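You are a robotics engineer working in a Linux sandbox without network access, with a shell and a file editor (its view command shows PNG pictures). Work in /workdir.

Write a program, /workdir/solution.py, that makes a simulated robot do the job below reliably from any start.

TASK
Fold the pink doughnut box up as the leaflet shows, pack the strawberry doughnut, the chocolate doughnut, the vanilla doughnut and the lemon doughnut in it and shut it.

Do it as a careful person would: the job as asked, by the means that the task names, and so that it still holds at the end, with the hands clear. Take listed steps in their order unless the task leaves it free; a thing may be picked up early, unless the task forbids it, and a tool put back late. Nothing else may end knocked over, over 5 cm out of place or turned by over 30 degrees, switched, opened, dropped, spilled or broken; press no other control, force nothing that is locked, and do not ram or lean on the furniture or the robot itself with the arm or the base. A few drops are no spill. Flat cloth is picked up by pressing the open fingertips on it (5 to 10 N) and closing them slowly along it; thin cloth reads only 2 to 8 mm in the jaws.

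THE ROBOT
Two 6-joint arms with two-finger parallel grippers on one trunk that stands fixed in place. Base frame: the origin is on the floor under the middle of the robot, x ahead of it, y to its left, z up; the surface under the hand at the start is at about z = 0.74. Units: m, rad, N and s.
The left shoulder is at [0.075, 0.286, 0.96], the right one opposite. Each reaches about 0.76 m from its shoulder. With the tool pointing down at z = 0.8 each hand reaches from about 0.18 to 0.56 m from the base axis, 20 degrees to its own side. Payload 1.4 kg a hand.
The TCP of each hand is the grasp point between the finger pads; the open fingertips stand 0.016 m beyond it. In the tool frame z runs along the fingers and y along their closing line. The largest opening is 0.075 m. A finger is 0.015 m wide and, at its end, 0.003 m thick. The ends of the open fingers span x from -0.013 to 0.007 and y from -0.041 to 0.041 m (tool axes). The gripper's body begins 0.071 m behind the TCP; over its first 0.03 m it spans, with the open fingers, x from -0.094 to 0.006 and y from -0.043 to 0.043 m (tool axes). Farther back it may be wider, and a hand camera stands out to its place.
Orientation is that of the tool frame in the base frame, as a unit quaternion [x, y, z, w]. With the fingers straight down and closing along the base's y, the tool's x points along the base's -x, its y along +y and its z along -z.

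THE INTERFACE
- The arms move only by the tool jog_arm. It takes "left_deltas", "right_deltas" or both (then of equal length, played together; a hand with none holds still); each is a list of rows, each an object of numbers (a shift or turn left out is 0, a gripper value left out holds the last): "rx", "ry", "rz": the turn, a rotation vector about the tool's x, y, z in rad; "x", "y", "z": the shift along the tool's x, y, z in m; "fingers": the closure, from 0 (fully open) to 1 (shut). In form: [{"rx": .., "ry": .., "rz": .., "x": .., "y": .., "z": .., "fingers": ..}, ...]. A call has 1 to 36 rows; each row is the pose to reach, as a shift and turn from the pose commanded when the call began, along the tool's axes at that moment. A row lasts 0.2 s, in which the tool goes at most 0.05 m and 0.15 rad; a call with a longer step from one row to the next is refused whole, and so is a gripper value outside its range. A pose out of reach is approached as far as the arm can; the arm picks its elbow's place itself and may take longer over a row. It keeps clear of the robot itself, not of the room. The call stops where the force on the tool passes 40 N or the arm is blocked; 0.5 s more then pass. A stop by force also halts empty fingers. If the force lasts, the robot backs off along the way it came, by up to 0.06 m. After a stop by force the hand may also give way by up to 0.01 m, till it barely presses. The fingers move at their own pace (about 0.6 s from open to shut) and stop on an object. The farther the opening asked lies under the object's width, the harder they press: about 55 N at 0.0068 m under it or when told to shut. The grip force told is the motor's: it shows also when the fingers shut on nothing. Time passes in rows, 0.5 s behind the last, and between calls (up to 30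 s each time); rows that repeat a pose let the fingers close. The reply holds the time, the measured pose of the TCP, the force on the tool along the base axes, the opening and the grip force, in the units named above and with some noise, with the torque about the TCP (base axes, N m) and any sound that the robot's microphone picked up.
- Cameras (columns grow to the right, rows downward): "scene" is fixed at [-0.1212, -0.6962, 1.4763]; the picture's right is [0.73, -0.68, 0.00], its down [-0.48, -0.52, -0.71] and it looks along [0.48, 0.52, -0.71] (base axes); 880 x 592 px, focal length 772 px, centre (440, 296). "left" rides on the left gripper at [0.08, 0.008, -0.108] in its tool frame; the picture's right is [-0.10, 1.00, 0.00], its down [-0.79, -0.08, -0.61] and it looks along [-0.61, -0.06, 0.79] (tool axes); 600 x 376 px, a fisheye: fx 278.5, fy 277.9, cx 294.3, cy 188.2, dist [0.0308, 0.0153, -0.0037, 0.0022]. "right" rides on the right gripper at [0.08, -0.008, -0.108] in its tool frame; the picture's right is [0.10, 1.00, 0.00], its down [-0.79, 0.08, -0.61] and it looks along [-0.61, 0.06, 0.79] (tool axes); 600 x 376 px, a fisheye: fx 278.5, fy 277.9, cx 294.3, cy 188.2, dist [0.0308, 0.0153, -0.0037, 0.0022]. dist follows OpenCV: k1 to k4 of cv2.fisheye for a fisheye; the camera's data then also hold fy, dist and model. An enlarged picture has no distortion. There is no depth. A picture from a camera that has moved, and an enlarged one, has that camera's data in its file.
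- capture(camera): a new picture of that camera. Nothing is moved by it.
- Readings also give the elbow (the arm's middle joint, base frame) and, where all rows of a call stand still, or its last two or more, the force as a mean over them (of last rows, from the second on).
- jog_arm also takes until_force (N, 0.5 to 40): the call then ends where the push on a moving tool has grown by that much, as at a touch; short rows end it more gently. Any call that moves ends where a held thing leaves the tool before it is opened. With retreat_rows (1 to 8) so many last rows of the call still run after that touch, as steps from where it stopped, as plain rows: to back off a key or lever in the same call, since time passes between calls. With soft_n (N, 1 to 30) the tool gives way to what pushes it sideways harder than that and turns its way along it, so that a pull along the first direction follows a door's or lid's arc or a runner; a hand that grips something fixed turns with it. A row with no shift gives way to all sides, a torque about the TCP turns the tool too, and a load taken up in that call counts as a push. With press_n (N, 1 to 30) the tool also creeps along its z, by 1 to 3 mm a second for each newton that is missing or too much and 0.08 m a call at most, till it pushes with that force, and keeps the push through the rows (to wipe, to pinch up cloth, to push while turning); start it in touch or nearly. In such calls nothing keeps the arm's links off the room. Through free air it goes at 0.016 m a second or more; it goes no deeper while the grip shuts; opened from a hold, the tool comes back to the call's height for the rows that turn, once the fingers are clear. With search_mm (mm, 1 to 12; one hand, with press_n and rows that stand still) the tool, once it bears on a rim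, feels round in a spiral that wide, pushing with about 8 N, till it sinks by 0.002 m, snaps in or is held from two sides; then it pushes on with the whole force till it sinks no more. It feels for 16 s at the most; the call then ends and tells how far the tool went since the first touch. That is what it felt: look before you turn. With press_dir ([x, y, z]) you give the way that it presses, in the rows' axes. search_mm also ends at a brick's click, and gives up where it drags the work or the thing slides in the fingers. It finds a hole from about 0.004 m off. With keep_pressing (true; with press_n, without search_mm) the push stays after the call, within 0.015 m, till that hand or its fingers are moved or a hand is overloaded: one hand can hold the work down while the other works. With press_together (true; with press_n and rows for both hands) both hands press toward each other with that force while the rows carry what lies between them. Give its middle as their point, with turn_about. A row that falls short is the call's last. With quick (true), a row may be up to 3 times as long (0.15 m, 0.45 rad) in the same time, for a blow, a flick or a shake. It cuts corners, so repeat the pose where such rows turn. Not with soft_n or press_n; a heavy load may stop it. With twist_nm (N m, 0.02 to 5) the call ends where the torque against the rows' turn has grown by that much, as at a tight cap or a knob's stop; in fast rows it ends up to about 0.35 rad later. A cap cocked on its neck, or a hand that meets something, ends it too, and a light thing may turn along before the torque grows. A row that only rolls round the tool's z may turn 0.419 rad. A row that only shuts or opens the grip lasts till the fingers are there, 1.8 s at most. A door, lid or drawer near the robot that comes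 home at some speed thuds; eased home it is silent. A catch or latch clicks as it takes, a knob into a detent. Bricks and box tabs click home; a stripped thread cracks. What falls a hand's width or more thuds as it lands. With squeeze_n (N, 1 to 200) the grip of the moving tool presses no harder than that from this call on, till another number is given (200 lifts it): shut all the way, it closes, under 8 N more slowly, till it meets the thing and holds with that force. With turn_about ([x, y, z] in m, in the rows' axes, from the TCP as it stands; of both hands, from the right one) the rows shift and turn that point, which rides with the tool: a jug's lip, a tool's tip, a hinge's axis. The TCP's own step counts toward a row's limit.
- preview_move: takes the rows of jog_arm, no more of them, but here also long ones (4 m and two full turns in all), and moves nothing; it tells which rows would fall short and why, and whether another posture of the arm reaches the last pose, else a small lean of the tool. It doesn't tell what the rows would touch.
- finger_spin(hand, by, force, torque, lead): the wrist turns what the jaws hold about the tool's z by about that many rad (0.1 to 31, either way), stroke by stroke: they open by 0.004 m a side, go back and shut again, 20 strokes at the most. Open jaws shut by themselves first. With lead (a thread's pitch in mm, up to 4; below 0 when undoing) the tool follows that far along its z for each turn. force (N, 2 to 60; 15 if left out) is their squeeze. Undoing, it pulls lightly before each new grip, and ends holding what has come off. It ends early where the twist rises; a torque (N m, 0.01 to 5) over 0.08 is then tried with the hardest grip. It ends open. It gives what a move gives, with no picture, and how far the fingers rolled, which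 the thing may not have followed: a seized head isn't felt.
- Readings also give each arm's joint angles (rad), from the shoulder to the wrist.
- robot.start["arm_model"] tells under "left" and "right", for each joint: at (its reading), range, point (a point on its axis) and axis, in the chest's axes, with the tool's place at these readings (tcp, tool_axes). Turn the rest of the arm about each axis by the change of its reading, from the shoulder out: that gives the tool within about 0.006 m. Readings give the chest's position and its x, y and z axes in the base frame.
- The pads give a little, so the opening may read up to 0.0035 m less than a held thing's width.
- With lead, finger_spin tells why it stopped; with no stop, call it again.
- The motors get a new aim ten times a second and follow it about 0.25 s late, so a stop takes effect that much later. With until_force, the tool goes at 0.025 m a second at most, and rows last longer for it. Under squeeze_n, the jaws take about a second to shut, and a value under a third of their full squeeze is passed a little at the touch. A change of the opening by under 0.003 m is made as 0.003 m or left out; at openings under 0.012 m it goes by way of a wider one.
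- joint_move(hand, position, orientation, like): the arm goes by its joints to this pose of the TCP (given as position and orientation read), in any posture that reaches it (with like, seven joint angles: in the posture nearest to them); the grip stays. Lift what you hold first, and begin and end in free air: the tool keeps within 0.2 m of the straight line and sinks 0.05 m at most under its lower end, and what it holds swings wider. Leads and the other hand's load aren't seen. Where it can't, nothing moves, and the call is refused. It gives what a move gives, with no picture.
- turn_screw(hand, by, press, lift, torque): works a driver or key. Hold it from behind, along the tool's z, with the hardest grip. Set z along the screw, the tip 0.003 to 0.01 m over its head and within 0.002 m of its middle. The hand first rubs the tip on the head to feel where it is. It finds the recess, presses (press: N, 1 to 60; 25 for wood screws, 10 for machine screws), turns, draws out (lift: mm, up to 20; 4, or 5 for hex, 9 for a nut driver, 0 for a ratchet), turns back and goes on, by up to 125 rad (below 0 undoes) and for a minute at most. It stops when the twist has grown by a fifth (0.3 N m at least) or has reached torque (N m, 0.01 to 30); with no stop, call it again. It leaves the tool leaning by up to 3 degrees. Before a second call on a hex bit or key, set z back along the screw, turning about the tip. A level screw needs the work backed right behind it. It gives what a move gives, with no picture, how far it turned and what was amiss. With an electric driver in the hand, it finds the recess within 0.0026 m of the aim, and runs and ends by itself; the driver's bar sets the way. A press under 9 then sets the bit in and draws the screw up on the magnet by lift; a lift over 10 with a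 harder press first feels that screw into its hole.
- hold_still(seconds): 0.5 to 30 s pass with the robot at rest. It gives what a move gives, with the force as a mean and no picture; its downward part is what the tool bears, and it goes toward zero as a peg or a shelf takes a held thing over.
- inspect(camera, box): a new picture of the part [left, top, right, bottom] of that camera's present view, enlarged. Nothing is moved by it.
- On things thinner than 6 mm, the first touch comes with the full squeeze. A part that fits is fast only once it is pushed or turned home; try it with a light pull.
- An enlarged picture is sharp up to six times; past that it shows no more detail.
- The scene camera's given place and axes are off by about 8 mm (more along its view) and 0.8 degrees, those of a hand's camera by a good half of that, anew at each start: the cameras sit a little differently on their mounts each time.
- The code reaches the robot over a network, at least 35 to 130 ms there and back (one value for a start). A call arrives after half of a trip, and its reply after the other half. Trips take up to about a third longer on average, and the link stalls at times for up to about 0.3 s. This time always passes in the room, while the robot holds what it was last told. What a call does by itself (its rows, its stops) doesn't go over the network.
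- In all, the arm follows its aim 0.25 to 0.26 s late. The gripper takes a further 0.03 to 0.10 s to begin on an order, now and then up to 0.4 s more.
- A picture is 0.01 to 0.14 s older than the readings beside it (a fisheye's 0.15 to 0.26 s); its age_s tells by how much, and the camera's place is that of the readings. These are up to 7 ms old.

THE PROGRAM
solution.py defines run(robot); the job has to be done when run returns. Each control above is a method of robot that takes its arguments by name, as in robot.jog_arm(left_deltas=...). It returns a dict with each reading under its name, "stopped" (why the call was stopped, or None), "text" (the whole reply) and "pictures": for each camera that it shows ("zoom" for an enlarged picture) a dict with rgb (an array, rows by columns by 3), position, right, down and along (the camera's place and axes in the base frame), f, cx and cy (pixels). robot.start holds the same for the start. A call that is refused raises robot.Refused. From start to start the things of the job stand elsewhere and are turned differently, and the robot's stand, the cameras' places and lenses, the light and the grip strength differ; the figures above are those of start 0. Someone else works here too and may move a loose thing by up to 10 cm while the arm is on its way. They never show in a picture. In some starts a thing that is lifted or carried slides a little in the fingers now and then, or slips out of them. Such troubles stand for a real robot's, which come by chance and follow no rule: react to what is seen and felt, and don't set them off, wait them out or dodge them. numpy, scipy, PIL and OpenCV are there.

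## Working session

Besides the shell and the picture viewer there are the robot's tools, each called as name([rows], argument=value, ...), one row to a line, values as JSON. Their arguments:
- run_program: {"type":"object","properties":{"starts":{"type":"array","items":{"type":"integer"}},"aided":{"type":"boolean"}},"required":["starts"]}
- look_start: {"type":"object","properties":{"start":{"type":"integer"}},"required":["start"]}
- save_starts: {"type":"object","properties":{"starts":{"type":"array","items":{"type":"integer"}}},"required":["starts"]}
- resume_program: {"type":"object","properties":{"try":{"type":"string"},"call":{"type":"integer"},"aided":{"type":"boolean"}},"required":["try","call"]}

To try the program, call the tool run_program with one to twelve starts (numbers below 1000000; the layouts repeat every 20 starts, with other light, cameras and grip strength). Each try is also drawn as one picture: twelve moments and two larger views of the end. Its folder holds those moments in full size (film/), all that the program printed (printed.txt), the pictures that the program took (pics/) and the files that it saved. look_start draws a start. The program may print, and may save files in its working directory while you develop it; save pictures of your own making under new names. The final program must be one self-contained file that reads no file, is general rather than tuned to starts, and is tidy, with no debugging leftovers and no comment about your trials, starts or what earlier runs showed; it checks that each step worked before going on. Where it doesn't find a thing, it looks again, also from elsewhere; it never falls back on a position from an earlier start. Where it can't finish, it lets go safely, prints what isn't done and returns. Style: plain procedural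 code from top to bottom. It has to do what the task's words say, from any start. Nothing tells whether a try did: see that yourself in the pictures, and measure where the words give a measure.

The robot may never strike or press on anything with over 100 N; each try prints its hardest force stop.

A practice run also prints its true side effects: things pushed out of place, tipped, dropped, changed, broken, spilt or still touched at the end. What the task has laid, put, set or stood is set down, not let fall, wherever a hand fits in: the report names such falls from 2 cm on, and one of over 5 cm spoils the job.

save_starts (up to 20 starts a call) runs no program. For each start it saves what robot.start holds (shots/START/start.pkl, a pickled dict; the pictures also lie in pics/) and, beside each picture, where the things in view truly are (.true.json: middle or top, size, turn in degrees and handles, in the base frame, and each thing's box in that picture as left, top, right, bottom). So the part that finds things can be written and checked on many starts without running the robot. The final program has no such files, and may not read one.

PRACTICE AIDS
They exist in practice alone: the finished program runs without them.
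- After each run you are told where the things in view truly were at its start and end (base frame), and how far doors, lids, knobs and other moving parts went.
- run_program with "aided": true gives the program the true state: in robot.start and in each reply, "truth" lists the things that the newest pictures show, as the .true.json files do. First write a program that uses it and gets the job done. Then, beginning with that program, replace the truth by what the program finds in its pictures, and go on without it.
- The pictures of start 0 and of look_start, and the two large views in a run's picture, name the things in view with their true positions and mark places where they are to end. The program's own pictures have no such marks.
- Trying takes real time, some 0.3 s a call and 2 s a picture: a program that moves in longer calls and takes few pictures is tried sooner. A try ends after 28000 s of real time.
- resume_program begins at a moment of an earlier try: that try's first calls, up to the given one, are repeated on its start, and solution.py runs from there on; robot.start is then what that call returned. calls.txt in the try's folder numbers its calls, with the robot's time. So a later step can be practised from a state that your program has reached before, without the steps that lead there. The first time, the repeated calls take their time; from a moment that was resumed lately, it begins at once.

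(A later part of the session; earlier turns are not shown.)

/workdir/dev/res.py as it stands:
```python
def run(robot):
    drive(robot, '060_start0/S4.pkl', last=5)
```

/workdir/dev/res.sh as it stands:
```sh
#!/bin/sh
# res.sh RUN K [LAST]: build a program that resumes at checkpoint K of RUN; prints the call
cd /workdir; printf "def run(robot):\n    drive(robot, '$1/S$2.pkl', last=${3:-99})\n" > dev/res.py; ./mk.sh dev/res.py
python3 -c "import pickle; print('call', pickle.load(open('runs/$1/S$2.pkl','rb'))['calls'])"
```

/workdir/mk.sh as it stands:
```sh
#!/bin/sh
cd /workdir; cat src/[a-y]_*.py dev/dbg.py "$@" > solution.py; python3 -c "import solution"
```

```bash
cd /workdir && cat src/i_lid.py src/j_pack.py src/k_shut.py src/y_run.py
```

```text
# ---------------------------------------------------------------- the back wall, the lid's wings and its flap

# The right fingertips' y and z in mm: under the flap and up with the lid, down behind it, and up with the back wall.
LID_SWEEP = np.array([(-382, 2), (-348, 2), (-347, 25), (-343, 55), (-330, 95), (-305, 140), (-265, 178), (-215, 195),
                      (-195, 145), (-180, 85), (-165, 30), (-156, 6), (-144, 4)], float)
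BACK_SWEEP = np.array([(-134, 4), (-130, 12), (-128, 22), (-123, 29), (-116, 33), (-107, 35), (-99, 35), (-94, 35)], float)
LID_LEAVE = np.array([(-94, 35), (-115, 32), (-160, 30), (-220, 50), (-285, 80)], float)
# Grips on a wing: the camera's side, the hand's slant, and the angle at which the inner finger meets the lid.
WING_GRIPS = ((1, 15, 125), (1, 20, 135), (1, 30, 148), (1, 42, 156), (-1, 0, 125), (-1, 12, 146), (-1, 20, 153),
              (-1, 28, 156))


def behind_box(S, y, z):
    """The shut right hand behind the box (in mm); far back it leans toward the near side as well, to spare its reach.
    While the flap is straight, the hand turns its broad side up, which keeps the flap's edge away from the wrist."""
    aside, lean = np.interp(y, (-300, -200), (0.75, 0.15)), np.interp(z, (40, 150), (47, 30))
    roll = np.interp(y, (-300, -200), (0, 0.75)) * (degrees_of(S, "flap") < 40)
    T = tool_pose((0, y / 1000, z / 1000), leaning(lean, (-aside, -1)), (-1, aside, 0))
    return box_frame(S) @ swing(tip_of(T), T[:3, 2], -roll) @ T


def grip_front(S):
    """Take the front wall, over which the left hand stands astride, as upright as that arm's reach allows."""
    B = box_frame(S)
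    grips = [B @ tool_pose((-0.012, 0.093, 0.005), leaning(lean, (-1, 0)), (-1, 0, 0)) for lean in (0, 8, 16, 24)]
    T = next((T for T in grips if backward("left", T)[0][2] > JOINT_LOW[2] + 0.35), grips[-1])
    poses = between(true_tool(S, "left"), shifted(T, 0.006 * UP), 8)
    follow(S, "left", poses, 0.026)
    settle(S, "left", poses[-1], 0.002, 2)
    follow(S, "left", [T] * 6, (0.026, 0.026, 0.012, 0.005), pushes=[-6 * UP] * 6)
    S["held"] = (B, T)
    box_may_have_moved(S, 0.004)
    print('grip', S['width']['left'], S['reply']['left_gripper_force'], tip(S, 'left')); angles(S)  #dev
    return 0.006 < S["width"]["left"] < 0.014


def tip_box(S, degrees, down):
    """With the left hand on the front wall, tip the box's rear up by these angles; below zero it is pressed down."""
    B, T = S["held"]
    poses = [swing(apply(B, (0, 0.098, 0)), B[:3, 0], -np.radians(d)) @ T for d in degrees]
    return follow(S, "left", poses, pushes=[-down * UP] * len(poses), rest=2)


def shift_box(S, goal):
    """Slide the box, held by its front wall, to this place and turn."""
    motion, before = on_table(*goal) @ inverse(box_frame(S)), true_tool(S, "left")
    S["held"] = [motion @ F for F in S["held"]]
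    poses = sliding(before, S["held"][1])
    follow(S, "left", poses, pushes=[-UP] * len(poses), rest=4)
    tip_box(S, (-1, -2), 10)
    note_box_moved(S, true_tool(S, "left") @ inverse(before))


def about_lid_crease(S, radius, directions):
    """Points (y, z) of the box at this distance from the lid's crease, in directions that rise from the back."""
    crease = apply(panel_frames(crease_angles(S))["back"], PANELS["lid"]["point"])[1:]
    return crease + radius * np.c_[-np.cos(np.radians(directions)), np.sin(np.radians(directions))]


def lid_direction(S):
    return degrees_of(S, "back") + degrees_of(S, "lid")


def raise_back(S):
    """Get the right hand under the lid and the back wall, tipping the box if that lies flat, and push the wall up."""
    way, tilts = LID_SWEEP, np.array([0, 0, 2, 4, 6, 8]) * (degrees_of(S, "back") < 12)
    if lid_direction(S) > 25:
        under = lid_direction(S) - 12
        way = 1000 * np.r_[about_lid_crease(S, 0.225, [under]),
                           about_lid_crease(S, 0.16, np.linspace(under, max(under, 70), 4))]
        way = np.r_[way, LID_SWEEP[-4:]]
    if not travel(S, "right", behind_box(S, way[0, 0], max(way[0, 1], 35)), 0.0, height=lid_top(S) + 0.04):
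        return False
    box_may_have_moved(S, 0.003)
    fit_box(S, "right", take(S, "right"), 8)
    compare(S, 'behind')  #dev
    tip_box(S, tilts, 12)
    angles(S, 'tipped', ('front', 'back', 'lid', 'flap'))  #dev
    glide(S, "right", behind_box(S, *way[0]), rest=0)
    follow(S, "right", [behind_box(S, *station) for station in halved(way)], rest=0)
    angles(S, 'under', ('front', 'back', 'lid', 'flap')); print(tip(S, 'right'))  #dev
    lead(S, "right", [behind_box(S, *station) for station in BACK_SWEEP[:3]], 0.0, most=6)
    tip_box(S, np.r_[tilts[-2:0:-1], -3], 20)
    angles(S, 'level', ('front', 'back', 'lid', 'flap')); print(tip(S, 'right'))  #dev
    lead(S, "right", [behind_box(S, *station) for station in BACK_SWEEP[[3, 4, 5, 6, 7, 7]]], 0.0, most=11)
    wait(S, CREASE_TIME)
    angles(S, 'up', ('front', 'back', 'lid', 'flap')); print(tip(S, 'right'), S['push']['right']); snap(S, (0, -0.15, 0.03), 0.22)  #dev
    follow(S, "right", [behind_box(S, *station) for station in halved(LID_LEAVE)])
    tip_box(S, [-2], 10)
    angles(S, 'rest', ('front', 'back', 'lid', 'flap'))  #dev
    expect_crease(S, "back", 42, 8)
    expect_crease(S, "lid", 32, 8)
    return True


def lid_top(S):
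    """How high over the table the fingertips pass clear of the lid and its flap."""
    F = panel_frames(crease_angles(S))
    return max(apply(F[name], (0, y, 0))[2] for name, y in (("lid", -0.327), ("flap", -0.366))) + 0.025


def view_lid(S, *panels):
    """Look at the raised lid from above the box."""
    for name, doubt in (("back", 8), ("lid", 8), ("flap", 4)):
        expect_crease(S, name, degrees_of(S, name), doubt)
    for x, y in ((-0.05, -0.08), (-0.08, -0.12), (-0.02, -0.06)):
        T = box_frame(S) @ tool_pose((x + 0.09 * ("near wing" in panels), y, lid_top(S)), -UP, (-1, 0, 0))
        travel(S, "right", T, 0.04, height=lid_top(S))
        box_may_have_moved(S, 0.003)
        seen = look(S, "right", "lid", *panels)
        compare(S, 'lid back ' + ' '.join(panels))  #dev
        if seen:
            return True
    return False


def supposing(S, place=None, lean=0.0):
    """The estimate with the box at another place, or the lid leaning more; where that lies flat, the back wall gives."""
    other = {**S, "x": S["x"].copy()}
    if place is not None:
        other["x"][BOX_AT:BOX_AT + 3] = place
    lid = degrees_of(S, "lid") + lean
    other["x"][CREASE_AT + CREASES.index("lid")] = np.radians(max(lid, 0.0))
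    other["x"][CREASE_AT + CREASES.index("back")] += np.radians(min(lid, 0.0))
    return other


def lid_grip(S, name, side, slant, degrees):
    """Jaws on the faces of a wing or of the flap, from above; side is as for an ear, slant leans the hand's top."""
    F, a = crease_frame(S, name, degrees), np.radians(slant)
    if name == "flap":
        return F @ tool_pose((0.013, 0.01, 0), (-np.cos(a), np.sin(a), 0), (0, -1, 0), (-0.003, 0, TIP))
    up = 1 if name == "near wing" else -1
    return F @ tool_pose((0.03, up * 0.058, 0), (-np.sin(a), -up * np.cos(a), 0), (side, 0, 0), (-0.003, 0, TIP))


def roll_poses(S, name, side, slant, lean, turns):
    """The grips along a roll, in whose first part the lid's lean changes by so much."""
    shares = np.minimum(1.5 * (turns - turns[0]) / (turns[-1] - turns[0]), 1)
    return [lid_grip(supposing(S, lean=share * lean), name, side, slant, d) for share, d in zip(shares, turns)]


def plan_roll(S, name):
    """The way to turn a wing or the flap farthest: the box's place, the grip, the lid's lean and the angles."""
    now, (x, y, yaw), plans = degrees_of(S, name), S["x"][BOX_AT:BOX_AT + 3], []
    places = [(x, y, yaw), (0.345, y, 0.0), (0.345, y, -0.17), (0.33, y, -0.3)]
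    if name != "far wing":
        places += [(0.37, y, 0.17), (0.37, y, -0.17)]
    grips, leans = WING_GRIPS, (0, 15, -15, -30)
    if name == "flap":
        grips, leans = ((1, 15, 142), (1, 22, 128)), (-degrees_of(S, "lid") - 9,)
    for (moves, place), (side, slant, most), lean in product(enumerate(places), grips, leans):
        there = supposing(S, place)
        left = box_frame(there) @ inverse(box_frame(S)) @ true_tool(S, "left")

        def fit(T):
            return at_ease("right", T) and arms_apart(left, T)

        starts = [d for d in now + np.arange(0, 31, 6) if fit(lid_grip(there, name, side, slant, d))]
        if starts and starts[0] + 20 < most:
            turns = np.linspace(starts[0], most, 16)
            fits = [fit(T) for T in roll_poses(there, name, side, slant, lean, turns)]
            count = (fits + [False]).index(False)
            last = turns[count - 1]
            worth = last if name == "flap" or last > 148 else 0.8 * min(last, 108) + 0.2 * last
            worth -= 0.3 * (starts[0] - now) + 4 * bool(moves) + 10 * abs(place[2]) + 2 * bool(lean)
            plans.append((worth, place, (name, side, slant, lean, turns), count))
    return max(plans, key=lambda plan: plan[0])[1:] if plans else None


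def roll_lid_part(S, name):
    """Take a wing or the flap by its faces, turn it far inward, let its crease set, and let go."""
    plan = plan_roll(S, name)
    if plan is None:
        return False
    place, roll, count = plan
    side, slant, _, turns = roll[1:]
    print(name, np.round(place, 3).tolist(), roll[1:4], turns[0], turns[count - 1])  #dev
    if np.abs(place - S["x"][BOX_AT:BOX_AT + 3]).max() > 0.002:
        shift_box(S, place)
        view_lid(S)
    now = degrees_of(S, name)
    width = 0.04 + 0.0004 * (turns[0] - now)

    def open_grip(depth):
        T = lid_grip(S, name, side, slant, turns[0])
        middle = tip_of(lid_grip(S, name, side, slant, (now + turns[0]) / 2))
        return shifted(T, middle - tip_of(T) + depth * T[:3, 2])

    if not travel(S, "right", open_grip(-0.055), width, height=lid_top(S)):
        return False
    box_may_have_moved(S, 0.002)
    fit_box(S, "right", take(S, "right"), 8)
    compare(S, name + ' lid')  #dev
    poses = roll_poses(S, *roll)[:count]
    if (glide(S, "right", open_grip(-0.035), rest=0) and glide(S, "right", open_grip(0), rest=1)
            and follow(S, "right", between(open_grip(0), poses[0], 4), np.linspace(width, PINCH, 5)[1:], rest=2)
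            and S["width"]["right"] > 0.0012):
        trace(S, 'gripped', name)  #dev
        rest = kept(turns[count - 1] - 4)
        if follow(S, "right", poses):
            wait(S, CREASE_TIME)
            trace(S, 'rolled', name); take(S, 'right')  #dev
            follow(S, "right", poses[min(np.searchsorted(turns, rest), count - 1):][::-1], rest=0)
        expect_crease(S, name, max(now, rest), 8)
    T = true_tool(S, "right")
    follow(S, "right", [T] * 2 + [T @ frame(p=(0, 0, -d)) for d in (0.01, 0.025, 0.045, 0.06)], (0.015, 0.036), rest=0)
    return True


def fold_back(S):
    return grip_front(S) and stand_back(S)


def stand_back(S):
    """Push the back wall up till it is seen to stay well up."""
    for _ in range(3):
        if raise_back(S) and view_lid(S, "back") and degrees_of(S, "back") > 30:
            return True
    return False


def fold_lid_parts(S):
    """Fold both wings square to the lid and the flap nearly so, while the left hand holds the front wall."""
    for name, degrees in (("far wing", 84), ("near wing", 84), ("flap", 70)):
        for attempt in range(6):
            if view_lid(S, name) and degrees_of(S, name) >= degrees:
                break
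            if attempt == 5 or not roll_lid_part(S, name):
                return False
    return True


def ready_for_packing(S):
    """Set the box square, bring its back wall up again, and let go of it."""
    shift_box(S, (0.355, S["x"][BOX_AT + 1], 0.0))
    view_lid(S)
    if degrees_of(S, "back") < 34 and not stand_back(S):
        return False
    withdraw(S, "left", np.array([0.012, 0.02, 0.024, 0.024, 0.024]), 0.08)
    return True


# ---------------------------------------------------------------- packing the doughnuts

GENTLE_SQUEEZE, CARRY_HEIGHT = 3.3, 0.07
PLACES = np.array([(0.039, -0.043, 0), (-0.039, -0.043, 0), (0.039, 0.031, 0), (-0.039, 0.031, 0)])


def doughnut_grip(middle, bearing, lean):
    """Jaws on either side of a doughnut; the hand's top leans toward its camera, which stands at this bearing."""
    way = np.array([np.cos(np.radians(bearing)), np.sin(np.radians(bearing)), 0.0])
    height = TABLE + DOUGHNUT_MIDDLE - 0.001 + 0.008 * np.sin(np.radians(lean))
    return tool_pose(np.r_[middle, height], leaning(lean, way), way, (-0.005, 0, 0.008))


def hand_outline(width):
    """Points on the outer edges of the fingers and on the underside of the camera, in the tool frame."""
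    depths = np.arange(0, 0.088, 0.004)
    thickness = np.interp(depths, (0, 0.028, 0.064, 0.087), (0.002, 0.007, 0.022, 0.028))
    fingers = [(x, side * (width / 2 + share * t), TIP - depth) for depth, t in zip(depths, thickness)
               for x, share in ((0.005, 1.0), (-0.01 - 0.97 * depth, 0.4)) for side in (-1, 1)]
    return np.array(fingers + list(product(np.arange(0.066, 0.1, 0.008), np.arange(-0.024, 0.025, 0.008), (-0.095,))))


def gap_around(S, T, width, others):
    """How far a hand at this frame keeps from the box's walls and lid and from these doughnuts."""
    points = apply(T, hand_outline(width))
    gaps = [np.max([np.linalg.norm(points[:, :2] - middle, axis=1) - DOUGHNUT_RADIUS,
                    points[:, 2] - TABLE - 0.027], axis=0).min() for middle in others]
    for name, F in panel_frames(crease_angles(S)).items():
        if name != "floor":
            flat = apply(inverse(box_frame(S) @ F), points)
            normals, limits = sides_of(PANELS[name]["outline"])
            beyond = np.maximum((flat[:, :2] @ normals.T - limits).max(axis=1), 0)
            gaps.append(np.hypot(beyond, flat[:, 2] - CARD / 2).min() - CARD / 2)
    return min(gaps)


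def best_bearing(S, hand, middle, lean, width, others):
    """The bearing at which this hand has most room at a doughnut: its worth, and the bearing."""
    home = np.degrees(np.arctan2(*(ARM_BASE[hand][:2] - middle)[::-1]))
    best = (-np.inf, 0.0)
    for off in range(-90, 91, 15):
        T = doughnut_grip(middle, home + off, lean)
        if at_ease(hand, T) and at_ease(hand, raised(T, CARRY_HEIGHT)):
            best = max(best, (min(gap_around(S, T, width, others), 0.012) - 2e-5 * abs(off), home + off))
    return best


def plan_carry(S, middle, place, others):
    """How to bring a doughnut to a place: the plan's worth, the hand, its lean, and its bearings at both ends."""
    plans = []
    for hand, lean in product(HANDS, (0, 10, 20, 26, 32)):
        (a, taking), (b, setting) = (best_bearing(S, hand, point, lean, width, others)
                                     for point, width in ((middle, 0.07), (apply(box_frame(S), place)[:2], 0.062)))
        plans.append((min(a, b) + 0.1 * (a + b) - 1e-4 * lean - 0.008 * (hand != S["packer"]), hand, lean, taking, setting))
    return max(plans)


def holds_doughnut(S, hand):
    return 0.038 < S["width"][hand] < 0.062


def take_doughnut(S, hand, middle, bearing, lean):
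    """Look at a doughnut from close by, and close the jaws on it gently; tells whether they hold it."""
    for _ in range(3):
        if not travel(S, hand, raised(doughnut_grip(middle, bearing, lean), 0.06), OPEN, CARRY_HEIGHT):
            return False
        seen = see_doughnuts(S, hand, take(S, hand))
        before, middle = middle, min(seen, key=lambda point: np.linalg.norm(point - middle), default=None)
        if middle is None or np.linalg.norm(middle - before) > 0.03:
            return False
        if np.linalg.norm(middle - before) < 0.012:
            break
    T = doughnut_grip(middle, bearing, lean)
    glide(S, hand, raised(T, 0.034), 0.07)
    settle(S, hand, raised(T, 0.034), 0.002, 2)
    if not (glide(S, hand, T, speed=0.05) and play(S, {hand: [S["aim"][hand]] * 9}, {hand: 0.0}, squeeze_n=GENTLE_SQUEEZE)):
        return False
    sweets(S, 'gripped', hand, middle)  #dev
    return holds_doughnut(S, hand)


def set_doughnut(S, hand, place, bearing, lean):
    """Carry the held doughnut to a place of the box and lower it to the floor; tells whether it was held so far."""
    def grip():
        return doughnut_grip(apply(box_frame(S), place)[:2], bearing, lean)

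    T = true_tool(S, hand)
    if not (follow(S, hand, between(T, raised(T, CARRY_HEIGHT), 4), rest=0) and holds_doughnut(S, hand)
            and glide(S, hand, raised(grip(), CARRY_HEIGHT), speed=0.15) and holds_doughnut(S, hand)):
        return False
    box_may_have_moved(S, 0.003)
    if not look(S, hand):
        return False
    compare(S, 'over box')  #dev
    done = glide(S, hand, raised(grip(), CARRY_HEIGHT), rest=0) and glide(S, hand, shifted(grip(), -0.001 * UP), speed=0.05)
    sweets(S, 'down', hand, grip()[:2, 3])  #dev
    return done and holds_doughnut(S, hand)


def carry_doughnut(S, middle, place, hand, lean, taking, setting):
    """Bring a doughnut to its place, or else put it back; tells whether it was set down there."""
    done = False
    if take_doughnut(S, hand, middle, taking, lean):
        S["carrying"], home = True, true_tool(S, hand)
        done = set_doughnut(S, hand, place, setting, lean)
        if not done and holds_doughnut(S, hand):
            travel(S, hand, home, height=CARRY_HEIGHT)
        S["carrying"] = False
    width = min(max(S["width"][hand], 0.05) + 0.011, OPEN)
    play(S, {hand: [S["aim"][hand]] * 4}, {hand: width})
    T = true_tool(S, hand)
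    follow(S, hand, between(T, raised(T, CARRY_HEIGHT), 5), width, squeeze_n=200)
    sweets(S, 'left', hand, T[:2, 3])  #dev
    return done


def pack_with(S, hand):
    """Make this the hand that works over the tray and the box, the other one keeping aside."""
    if hand != S["packer"]:
        park(S, S["packer"], lid_top(S))
        S["packer"] = hand
        look_down(S, hand, apply(box_frame(S), (0, 0.06, 0)), lid_top(S))


def doughnuts_near(S, point):
    """The doughnuts that show from above a point of the table."""
    for hand in sorted(HANDS, key=lambda hand: hand != S["packer"]):
        if view_pose(hand, point) is not None:
            pack_with(S, hand)
            picture = look_down(S, hand, point, 0.1)
            if picture:
                return see_doughnuts(S, hand, picture), picture
    return [], None


def in_box(S, middle):
    return np.abs(apply(inverse(box_frame(S)), np.r_[middle, TABLE])[:2]).max() < 0.085


def survey(S):
    """The doughnuts in the box and those outside it; where some are missing, it looks farther afield."""
    inside = []
    for _ in range(2):
        before = box_frame(S)[:3, 3]
        picture = doughnuts_near(S, apply(box_frame(S), (0, 0.02, 0)))[1]
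        box_may_have_moved(S, 0.003)
        if picture and look(S, S["packer"], picture=picture):
            inside = [middle for middle in see_doughnuts(S, S["packer"], picture) if in_box(S, middle)]
            if np.linalg.norm(box_frame(S)[:3, 3] - before) < 0.03:
                break
    tray, outside = S["tray"].mean(axis=0), []
    gap = (tray + apply(box_frame(S), (0, 0.1, 0))[:2]) / 2
    for point in (tray, gap, tray + (0, 0.12), tray + (0.08, 0), tray - (0.1, 0), gap + (0.08, -0.08), gap - (0.1, 0.08)):
        if len(inside) + len(outside) >= len(PLACES):
            break
        outside += [middle for middle in doughnuts_near(S, point)[0] if np.linalg.norm(middle - point) < 0.16
                    and not in_box(S, middle) and all(np.linalg.norm(middle - other) > 0.035 for other in outside)]
    print('survey', np.round(1000 * np.array(inside)).tolist(), np.round(1000 * np.array(outside)).tolist())  #dev
    return inside, outside[:len(PLACES) - len(inside)]


def pack_doughnuts(S):
    """Set the doughnuts in their places, the back row first; one that slipped is taken up and set down anew."""
    S["packer"], filled = "right", []
    pack_with(S, "left")
    for _ in range(12):
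        inside, outside = survey(S)
        spots = apply(box_frame(S), PLACES)[:, :2]
        filled = [k for k in filled if any(np.linalg.norm(middle - spots[k]) < 0.02 for middle in inside)]
        if len(filled) == len(PLACES):
            return park(S, S["packer"], 0.1)
        strays = [middle for middle in inside if all(np.linalg.norm(middle - spots[k]) >= 0.02 for k in filled)]
        plans = []
        for middle in strays or outside:
            others = [other for other in inside + outside if other is not middle]
            free = [k for k, spot in enumerate(spots) if all(np.linalg.norm(other - spot) > 0.058 for other in others)]
            plans += [(plan_carry(S, middle, PLACES[k], others), k, middle) for k in free[:1]]
        if plans:
            (worth, hand, *grip), k, middle = max(plans, key=lambda plan: plan[0])
            print('plan', k, middle * 1000, '%.4f' % worth, hand, np.round(grip))  #dev
            if worth > -0.02:
                pack_with(S, hand)
                filled += [k] * carry_doughnut(S, middle, PLACES[k], hand, *grip)
    return False


# ---------------------------------------------------------------- shutting the lid

# The angles of the back wall and of the lid while a fingertip brings the lid down till its flap meets the front wall.
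LID_CLOSING = np.array([(48, 28), (65, 36), (82, 43), (91, 50), (92, 56), (92, 60)], float)
# The left fingertips' y and z in mm while they tuck the flap in.
TUCK = np.array([(95, 58), (90, 58), (85, 58), (80, 58), (77, 57), (77, 55), (77, 55)], float)


def on_lid(S, back, lid, out=0.055):
    """The shut right fingertips on the lid's outer face, so far from its crease."""
    F = panel_frames({"back": np.radians(back), "lid": np.radians(lid)})["lid"]
    point = apply(F, PANELS["lid"]["point"] + (0, -out, -CARD))
    return box_frame(S) @ tool_pose(point, leaning(np.interp(back + lid, (100, 165), (45, 22)), (-0.15, -1)), (-1, 0.15, 0))


def at_front(S, y, z):
    """The shut left hand before the front wall (in mm)."""
    return box_frame(S) @ tool_pose((0, y / 1000, z / 1000), leaning(38, (0, 1)), (-1, 0, 0))


def shut_lid(S):
    """Push the back wall up and the lid down against the left hand as a stop; that hand then tucks the flap in."""
    N = ('back', 'lid', 'flap', 'near wing', 'far wing')  #dev
    travel(S, "left", at_front(S, 113, 75), 0.0)
    box_may_have_moved(S, 0.003)
    look(S, "left")
    compare(S, 'stop')  #dev
    hold_down(S, "left", at_front(S, 104, 0), 0.0, 15)
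    view_lid(S)
    ahead = box_frame(S)[:3, 1]
    first = on_lid(S, degrees_of(S, "back") - 12, degrees_of(S, "lid") - 5)
    if not (travel(S, "right", shifted(first, -0.09 * ahead), 0.0, height=lid_top(S)) and glide(S, "right", first, rest=0)):
        return False
    lead(S, "right", [on_lid(S, *station) for station in halved(LID_CLOSING)], 0.0, most=6)
    angles(S, 'half', N); print(tip(S, 'right'), S['push']['right'])  #dev

    def press_lid(lid, *forces):
        return follow(S, "right", [on_lid(S, 92, lid)] * len(forces), pushes=[ahead - force * UP for force in forces])

    follow(S, "left", [at_front(S, *station) for station in ((104, 0), (112, 8), (122, 30), (122, 52), (115, 60))], rest=2)
    for name, degrees, doubt in (("back", 89, 1.5), ("lid", 58, 5)):
        expect_crease(S, name, degrees, doubt)
    box_may_have_moved(S, 0.004)
    look(S, "left", "lid")
    compare(S, 'lid flap back')  #dev
    glide(S, "left", at_front(S, *TUCK[0]))
    settle(S, "left", at_front(S, *TUCK[0]))
    angles(S, 'fence', N); print(tip(S, 'right'), tip(S, 'left'))  #dev
    lead(S, "right", [on_lid(S, 92, lid) for lid in (64, 68, 72, 76, 78, 78)], 0.0, most=8)
    angles(S, 'landed', N); print(tip(S, 'right'), S['push']['right'], tip(S, 'left')); take(S, 'left')  #dev
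    press_lid(78, 7, 9)
    angles(S, 'landed', N); print(tip(S, 'right'), tip(S, 'left')); take(S, 'left')  #dev
    S["push"]["left"] = -2 * ahead
    for stations in (TUCK[1:4], TUCK[4:]):
        lead(S, "left", [at_front(S, *station) for station in stations], 0.0, most=8)
        angles(S, stations[-1], N); print(tip(S, 'left'), S['push']['left'])  #dev
    take(S, 'left')  #dev
    press_lid(84, 12, 16, 20)
    angles(S, 'in', N); print(tip(S, 'right')); take(S, 'left')  #dev
    follow(S, "left", [at_front(S, *station) for station in ((88, 58), (105, 64), (130, 75))])
    press_lid(92, 20, 22, 22)
    wait(S, CREASE_TIME)
    angles(S, 'down', N); print(tip(S, 'right')); take(S, 'left'); snap(S, (0, 0, 0.05), 0.15)  #dev
    withdraw(S, "right")
    wait(S, 3)
    angles(S, 'free', N); take(S, 'left')  #dev
    return True


# ---------------------------------------------------------------- the job

STEPS = (("find the blank and the tray", get_ready),
         ("fold the sides up", fold_sides),
         ("fold the ears in", fold_ears),
         ("fold and lock the front wall", fold_front),
         ("fold the back wall up", fold_back),
         ("fold the lid's wings and flap in", fold_lid_parts),
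         ("stand the box ready", ready_for_packing),
         ("pack the doughnuts", pack_doughnuts),
         ("shut the lid", shut_lid))


def clear_hands(S):
    """Let go of whatever is held, and take both hands up and aside."""
    for hand in HANDS[::-1]:
        withdraw(S, hand, min(S["width"][hand] + 0.016, OPEN))
        park(S, hand, max(lid_top(S), 0.12))


def run(robot):
    S = new_state(robot)
    for k, (words, step) in enumerate(STEPS):
        try:
            done = step(S)
        except robot.Refused as refusal:
            done = print("Refused:", refusal)
        if not done:
            print("Not done:", "; ".join(words for words, _ in STEPS[k:]))
            break
    clear_hands(S)
```

```bash
cd /workdir && dev/res.sh 061_start0 6 && cat dev/dbg.py
```

```text
call 381


# ---- dev helpers
import pickle
np.set_printoptions(precision=1, suppress=True, linewidth=200)
def keep(S, name='S'):
    print('ALERTS', ALERTS)
    pickle.dump({k: v for k, v in S.items() if k not in ('robot', 'reply', 'dbg', 'dbg2')}, open(name + '.pkl', 'wb'))
def truth(S, r=None):
    r = r or S['robot'].capture(camera='scene')
    d = {}
    for t in r.get('truth', []):
        n = t['name'].replace('pink doughnut box', '').strip() or 'box'
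        n = n.replace('right', 'near').replace('left', 'far').replace(' wall', '').replace('wall ', '').replace('lid ', '')
        d[n] = t
    return d
def tell(S, label='', r=None):
    d = truth(S, r)
    b = d.get('box')
    print('%.0f' % S['reply']['time'], label, {k: v['now'] for k, v in d.items() if abs(v.get('now', 0)) > 0.5},
          (b['centre'], round((b['yaw'] + 360) % 360 - 180, 1), b['tilt']) if b else '')
    return d
def snap(S, point=(0, 0, 0.03), half=0.13):
    c = S.setdefault('scene0', {k: v for k, v in S['robot'].start['pictures']['scene'].items() if k != 'rgb'}) if 'scene0' not in S else S['scene0']
    P = apply(inverse(camera_frame(c)), apply(box_frame(S), point)); u, v = project(c, P); h = c['f'] * half / P[2]
    return S['robot'].inspect(camera='scene', box=[int(max(0, u - 1.486 * h)), int(max(0, v - h)), int(min(880, u + 1.486 * h)), int(min(592, v + h))])
def tip(S, hand, spot=(0, 0, TIP)):
    return 1000 * apply(inverse(box_frame(S)) @ true_tool(S, hand), spot)
def BP(S, point, fingers, front, spot=(0.0, 0.0, TIP)):
    return box_frame(S) @ tool_pose(np.array(point) / 1000, fingers, front, spot)
def lean(degrees, toward):
    """finger direction when the hand's top leans toward this horizontal direction"""
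    a = np.radians(degrees)
    return -np.cos(a) * UP - np.sin(a) * unit(np.r_[toward, 0.0])
def init_truth(S):
    t = truth(S, S['robot'].start)['box']
    for k, (v, s) in enumerate(zip((*t['centre'][:2], np.radians((t['yaw'] + 360) % 360 - 180)), (0.01, 0.01, 0.03))):
        expect(S, BOX_AT + k, v, s)
PARK = {'left': np.array([-0.3, 0.1, 1.5, 1.4, 0, 0]), 'right': np.array([-0.3, 0.1, 1.5, 1.4, 0, 0])}
def calibrate(S):
    for h in HANDS:
        print(h, share_found(fit_box(S, h, S['robot'].start['pictures'][h], 40)))
    print('scene', share_found(fit_box(S, 'scene', S['robot'].start['pictures']['scene'], 28)))
    for h, s in (('left', 1), ('right', -1)):
        o = 'left' if h == 'right' else 'right'
        swing_arms(S, {o: PARK[o]})
        for k, (p, f, x) in enumerate((((0, 60 * s, 130), lean(20, (0, s)), (-1, 0, 0)), ((-30, 60 * s, 90), lean(30, (-1, s)), (0, s, 0)), ((20, 40 * s, 80), lean(30, (.3, s)), (.7, s, 0)), ((-60, 40 * s, 70), lean(25, (-1, s * .5)), (-1, -.2 * s, 0)))):
            q, room = backward(h, BP(S, p, f, x))
            if room < 0.05:
                print('no reach', h, k); continue
            swing_arms(S, {h: q}, {h: 0.075 if k < 3 else 0.0}); learn_friction(S, h)
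            before = tip(S, h)
            print(h, k, 'miss', before - p, '%.2f' % share_found(fit_box(S, h, take(S, h), 28)), tip(S, h) - before, fit_fingertips(S, h) if k in (1, 3) else '')
        print(arm_errors(S, h)[:12] * 1000, S['drag'][h] * [[1000], [1]])
    print(S['x'][BOX_AT:BOX_AT + 3] * 1000)
def load(robot, path):
    S = pickle.load(open('/workdir/runs/' + path, 'rb')); S['robot'] = robot; S['reply'] = robot.start
    S.setdefault('push', {h: np.zeros(3) for h in HANDS}); S.setdefault('astray', set()); S.setdefault('clicks', 0); S.setdefault('wood', {}); S.setdefault('carrying', False); S.setdefault('aimed width', dict(S['width']))
    return S
def cal2(S):
    S['scene0'] = {k: v for k, v in S['robot'].start['pictures']['scene'].items() if k != 'rgb'}
    calibrate(S)
LOG = []; ALERTS = []
_note = note_readings
def note_readings(S, reply):
    _note(S, reply)
    if 'short' in reply.get('text', ''): print('TEXT', [l[:5] + l[52:170] for l in reply['text'].split('\n') if 'short' in l]); ALERTS.append('%.0f short' % reply['time'])
    if reply.get('stopped'): ALERTS.append('%.0f %s' % (reply['time'], reply['stopped'][:70]))
    if len(S['aim']) == 2:
        LOG.append({'reply': {k: v for k, v in reply.items() if k not in ('pictures', 'text')}, **{k: {h: np.copy(S[k][h]) for h in HANDS} for k in ('aim', 'q', 'way', 'push')}, 'x': S['x'].copy()})
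        pickle.dump(LOG, open('log.pkl', 'wb'))
def wrench(S, h):
    q = S['q'][h]; T, points, axes = arm_chain(h, q)
    J = np.c_[np.cross(axes, apply(T, (0, 0, TIP)) - points), axes]
    return np.linalg.solve(J, STIFFNESS * (S['aim'][h] - q))
def swing_arms(S, goals, widths=None):
    for h, q in goals.items(): travel(S, h, forward(h, q), widths and widths[h])
def trace(S, label, name=None, hand='right'):
    d = truth(S, S['reply']); b = d.get('box'); out = ['%.0f' % S['reply']['time'], label]
    if name:
        w = S['width'][hand]; T = inverse(crease_frame(S, name)) @ true_tool(S, hand)
        out += ['w %.1f' % (w * 1000), S['reply'][hand + '_gripper_force'], 1000 * apply(T, (0, 0, TIP)), S['reply'][hand + '_wrist_force'], d[name]['now'] if name in d else '?']
    if b: out += [1000 * (np.array(b['centre'][:2]) - S['x'][BOX_AT:BOX_AT + 2]), '%.0f' % ((b['yaw'] + 360) % 360 - 180 - np.degrees(S['x'][BOX_AT + 2]))]
    print(*out)
def compare(S, label=''):
    d = truth(S, S['reply']); b = d.get('box')
    print('%.0f' % S['reply']['time'], label, S.get('share'), ' '.join('%s %.0f/%.0f' % (k, degrees_of(S, k), v['now']) for k, v in d.items() if k in CREASES and (abs(v['now'] - degrees_of(S, k)) > 2.5 or k in label)),
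          S['x'][BOX_AT:BOX_AT + 2] * 1000, '%.1f' % np.degrees(S['x'][BOX_AT + 2]), (b['centre'][:2], (b['yaw'] + 360) % 360 - 180) if b else '')
def _blob():
    B = [(0.082, 0, -0.113, 0.026), (0.05, 0, -0.12, 0.014), (0.02, 0, -0.12, 0.014)]
    B += [(x, y, -0.09, 0.02) for x in (-0.075, -0.044, -0.013) for y in (-0.04, -0.013, 0.013, 0.04)]
    B += [(-0.044, 0, z, 0.036) for z in (-0.12, -0.145, -0.17, -0.195)]
    return np.array(B)
BLOB = _blob()
def spheres(hand, q, w):
    T, points, axes = arm_chain(hand, q)
    F = [(x, s * (w / 2 + r), z, r) for s in (1, -1) for z, r, xs in ((0.013, 0.002, (0.003, -0.011)), (0.0, 0.003, (0.002, -0.012, -0.024)), (-0.015, 0.005, (0, -0.018, -0.036)), (-0.035, 0.008, (-0.003, -0.027, -0.052)), (-0.055, 0.012, (-0.007, -0.037, -0.067))) for x in xs]
    B = np.r_[BLOB, F]
    arm = [np.r_[a + t * (b - a), r] for a, b, r in zip(points[1:4], points[2:5], (0.066, 0.056, 0.042)) for t in np.linspace(0, 1, 8)]
    return np.r_[np.c_[apply(T, B[:, :3]), B[:, 3]], arm]
def clearance(qs, ws):
    A, B = (spheres(h, qs[h], ws[h]) for h in HANDS)
    D = np.linalg.norm(A[:, None, :3] - B[None, :, :3], axis=2) - A[:, None, 3] - B[None, :, 3]
    return D.min(), np.unravel_index(D.argmin(), D.shape)
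_play = play
def play(S, aims, widths=None, **options):
    n = max(len(r) for r in aims.values())
    c = min(clearance({h: (aims[h][min(k, len(aims[h]) - 1)] if h in aims else S['q'][h]) + arm_errors(S, h)[:6] for h in HANDS}, S['width']) for k in range(n))
    if c[0] < 0.005: print('CLEARANCE %.0f' % (1000 * c[0]), [int(i) for i in c[1]])
    return _play(S, aims, widths, **options)
def ftrace(S, label):
    d = truth(S); b = d.get('box'); T = inverse(box_frame(S)) @ true_tool(S, 'left'); w = S['width']['left']
    tips = sorted([1000 * apply(T, (0.005, k * w / 2, TIP))[1:] for k in (1, -1)], key=lambda p: p[0])
    print(label, *tips, S['reply']['left_gripper_force'], [round(d[k]['now']) if k in d else '?' for k in ('front', 'top', 'inner')], 1000 * (np.array(b['centre'][:2]) - S['x'][BOX_AT:BOX_AT + 2]), (b['yaw'] + 360) % 360 - 180, b['tilt'])
def load_at(robot, run):
    """state of an earlier run at the moment from which this one resumes"""
    S = load(robot, run + '/S.pkl')
    L = pickle.load(open('/workdir/runs/' + run + '/log.pkl', 'rb'))
    e = min(L, key=lambda e: abs(e['reply']['time'] - robot.start['time']))
    print('resumed at', e['reply']['time'], robot.start['time'])
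    for k in ('aim', 'q', 'way', 'push'): S[k] = {h: np.copy(e[k][h]) for h in HANDS}
    S['x'] = e['x'].copy(); S['width'] = {h: e['reply'][h + '_grip_width'] for h in HANDS}; S['astray'] = set()
    return S
def noise(S):
    return [l[:200] for l in S['reply']['text'].split('\n') if not l.startswith(('left', 'right', 'chest', 'time', 'stops'))]
def set_truth(S, doubt=3):
    d = truth(S)
    for k, v in d.items():
        if k in CREASES: expect_crease(S, k, v['now'], doubt)
    b = d['box']
    for k, (v, s) in enumerate(zip((*b['centre'][:2], np.radians((b['yaw'] + 360) % 360 - 180)), (0.003, 0.003, 0.02))):
        expect(S, BOX_AT + k, v, s)
def angles(S, label='', names=('front', 'top', 'inner')):
    said = noise(S); d = truth(S); b = d.get('box')
    print('%.0f' % S['reply']['time'], label, [d[k]['now'] if k in d else '?' for k in names], 1000 * (np.array(b['centre'][:2]) - S['x'][BOX_AT:BOX_AT + 2]) if b else '', b and b['tilt'], *said)
def sweets(S, label, hand, middle):
    r = S['reply']; d = truth(S); D = [v for k, v in d.items() if k.endswith(' doughnut')]
    v = min(D, key=lambda v: np.linalg.norm(np.array(v['centre'][:2]) - middle)) if D else None
    print('%.0f' % r['time'], label, 'w %.1f' % (1000 * S['width'][hand]), r[hand + '_gripper_force'], 'tip', 1000 * (tip_of(true_tool(S, hand)) - np.r_[middle, TABLE]), *([v['name'][:4], 1000 * (np.array(v['centre']) - np.r_[middle, TABLE]), v['tilt']] if v else []))

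class Counted:
    def __init__(self, robot, n=0): self.__dict__.update(r=robot, n=n)
    def __getattr__(self, name):
        f = getattr(self.r, name)
        if name in ('start', 'Refused'): return f
        def call(**k):
            self.__dict__['n'] += 1
            return f(**k)
        return call
ALL = ('near side', 'far side', 'near back ear', 'far back ear', 'near front ear', 'far front ear', 'front', 'top', 'inner', 'back', 'lid', 'near wing', 'far wing', 'flap')
def drive(robot, path=None, first=None, last=99, prepare=None):
    import traceback, time
    if path:
        S = load(robot, path); first = S['next'] if first is None else first
        S['robot'] = Counted(robot, S.get('calls', 0))
    else:
        S = new_state(robot); first = 0; S['robot'] = Counted(robot)
        S['scene0'] = {k: v for k, v in robot.start['pictures']['scene'].items() if k != 'rgb'}
    if prepare: prepare(S)
    summary = []
    for k, (words, step) in enumerate(STEPS):
        if k < first or k > last: continue
        t0 = time.process_time()
        try: done = step(S)
        except Exception: traceback.print_exc(); print(traceback.format_exc()[-600:]); done = False
        angles(S, 'STEP %d %s' % (k, done), ALL)
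        wait(S, 0.5)
        S['next'], S['calls'] = k + 1, S['robot'].n
        summary.append('%d:%s@%d/%.0fs/cpu%.0f' % (k, 'ok' if done else 'FAILED', S['calls'], S['reply']['time'], time.process_time() - t0))
        pickle.dump({k: v for k, v in S.items() if k not in ('robot', 'reply', 'dbg', 'dbg2')}, open('S%d.pkl' % (k + 1), 'wb'))
        if not done: break
    else:
        if last >= len(STEPS) - 1:
            clear_hands(S); angles(S, 'END', ALL); snap(S, (0, 0, 0.03), 0.13)
    keep(S); print(*summary)
```

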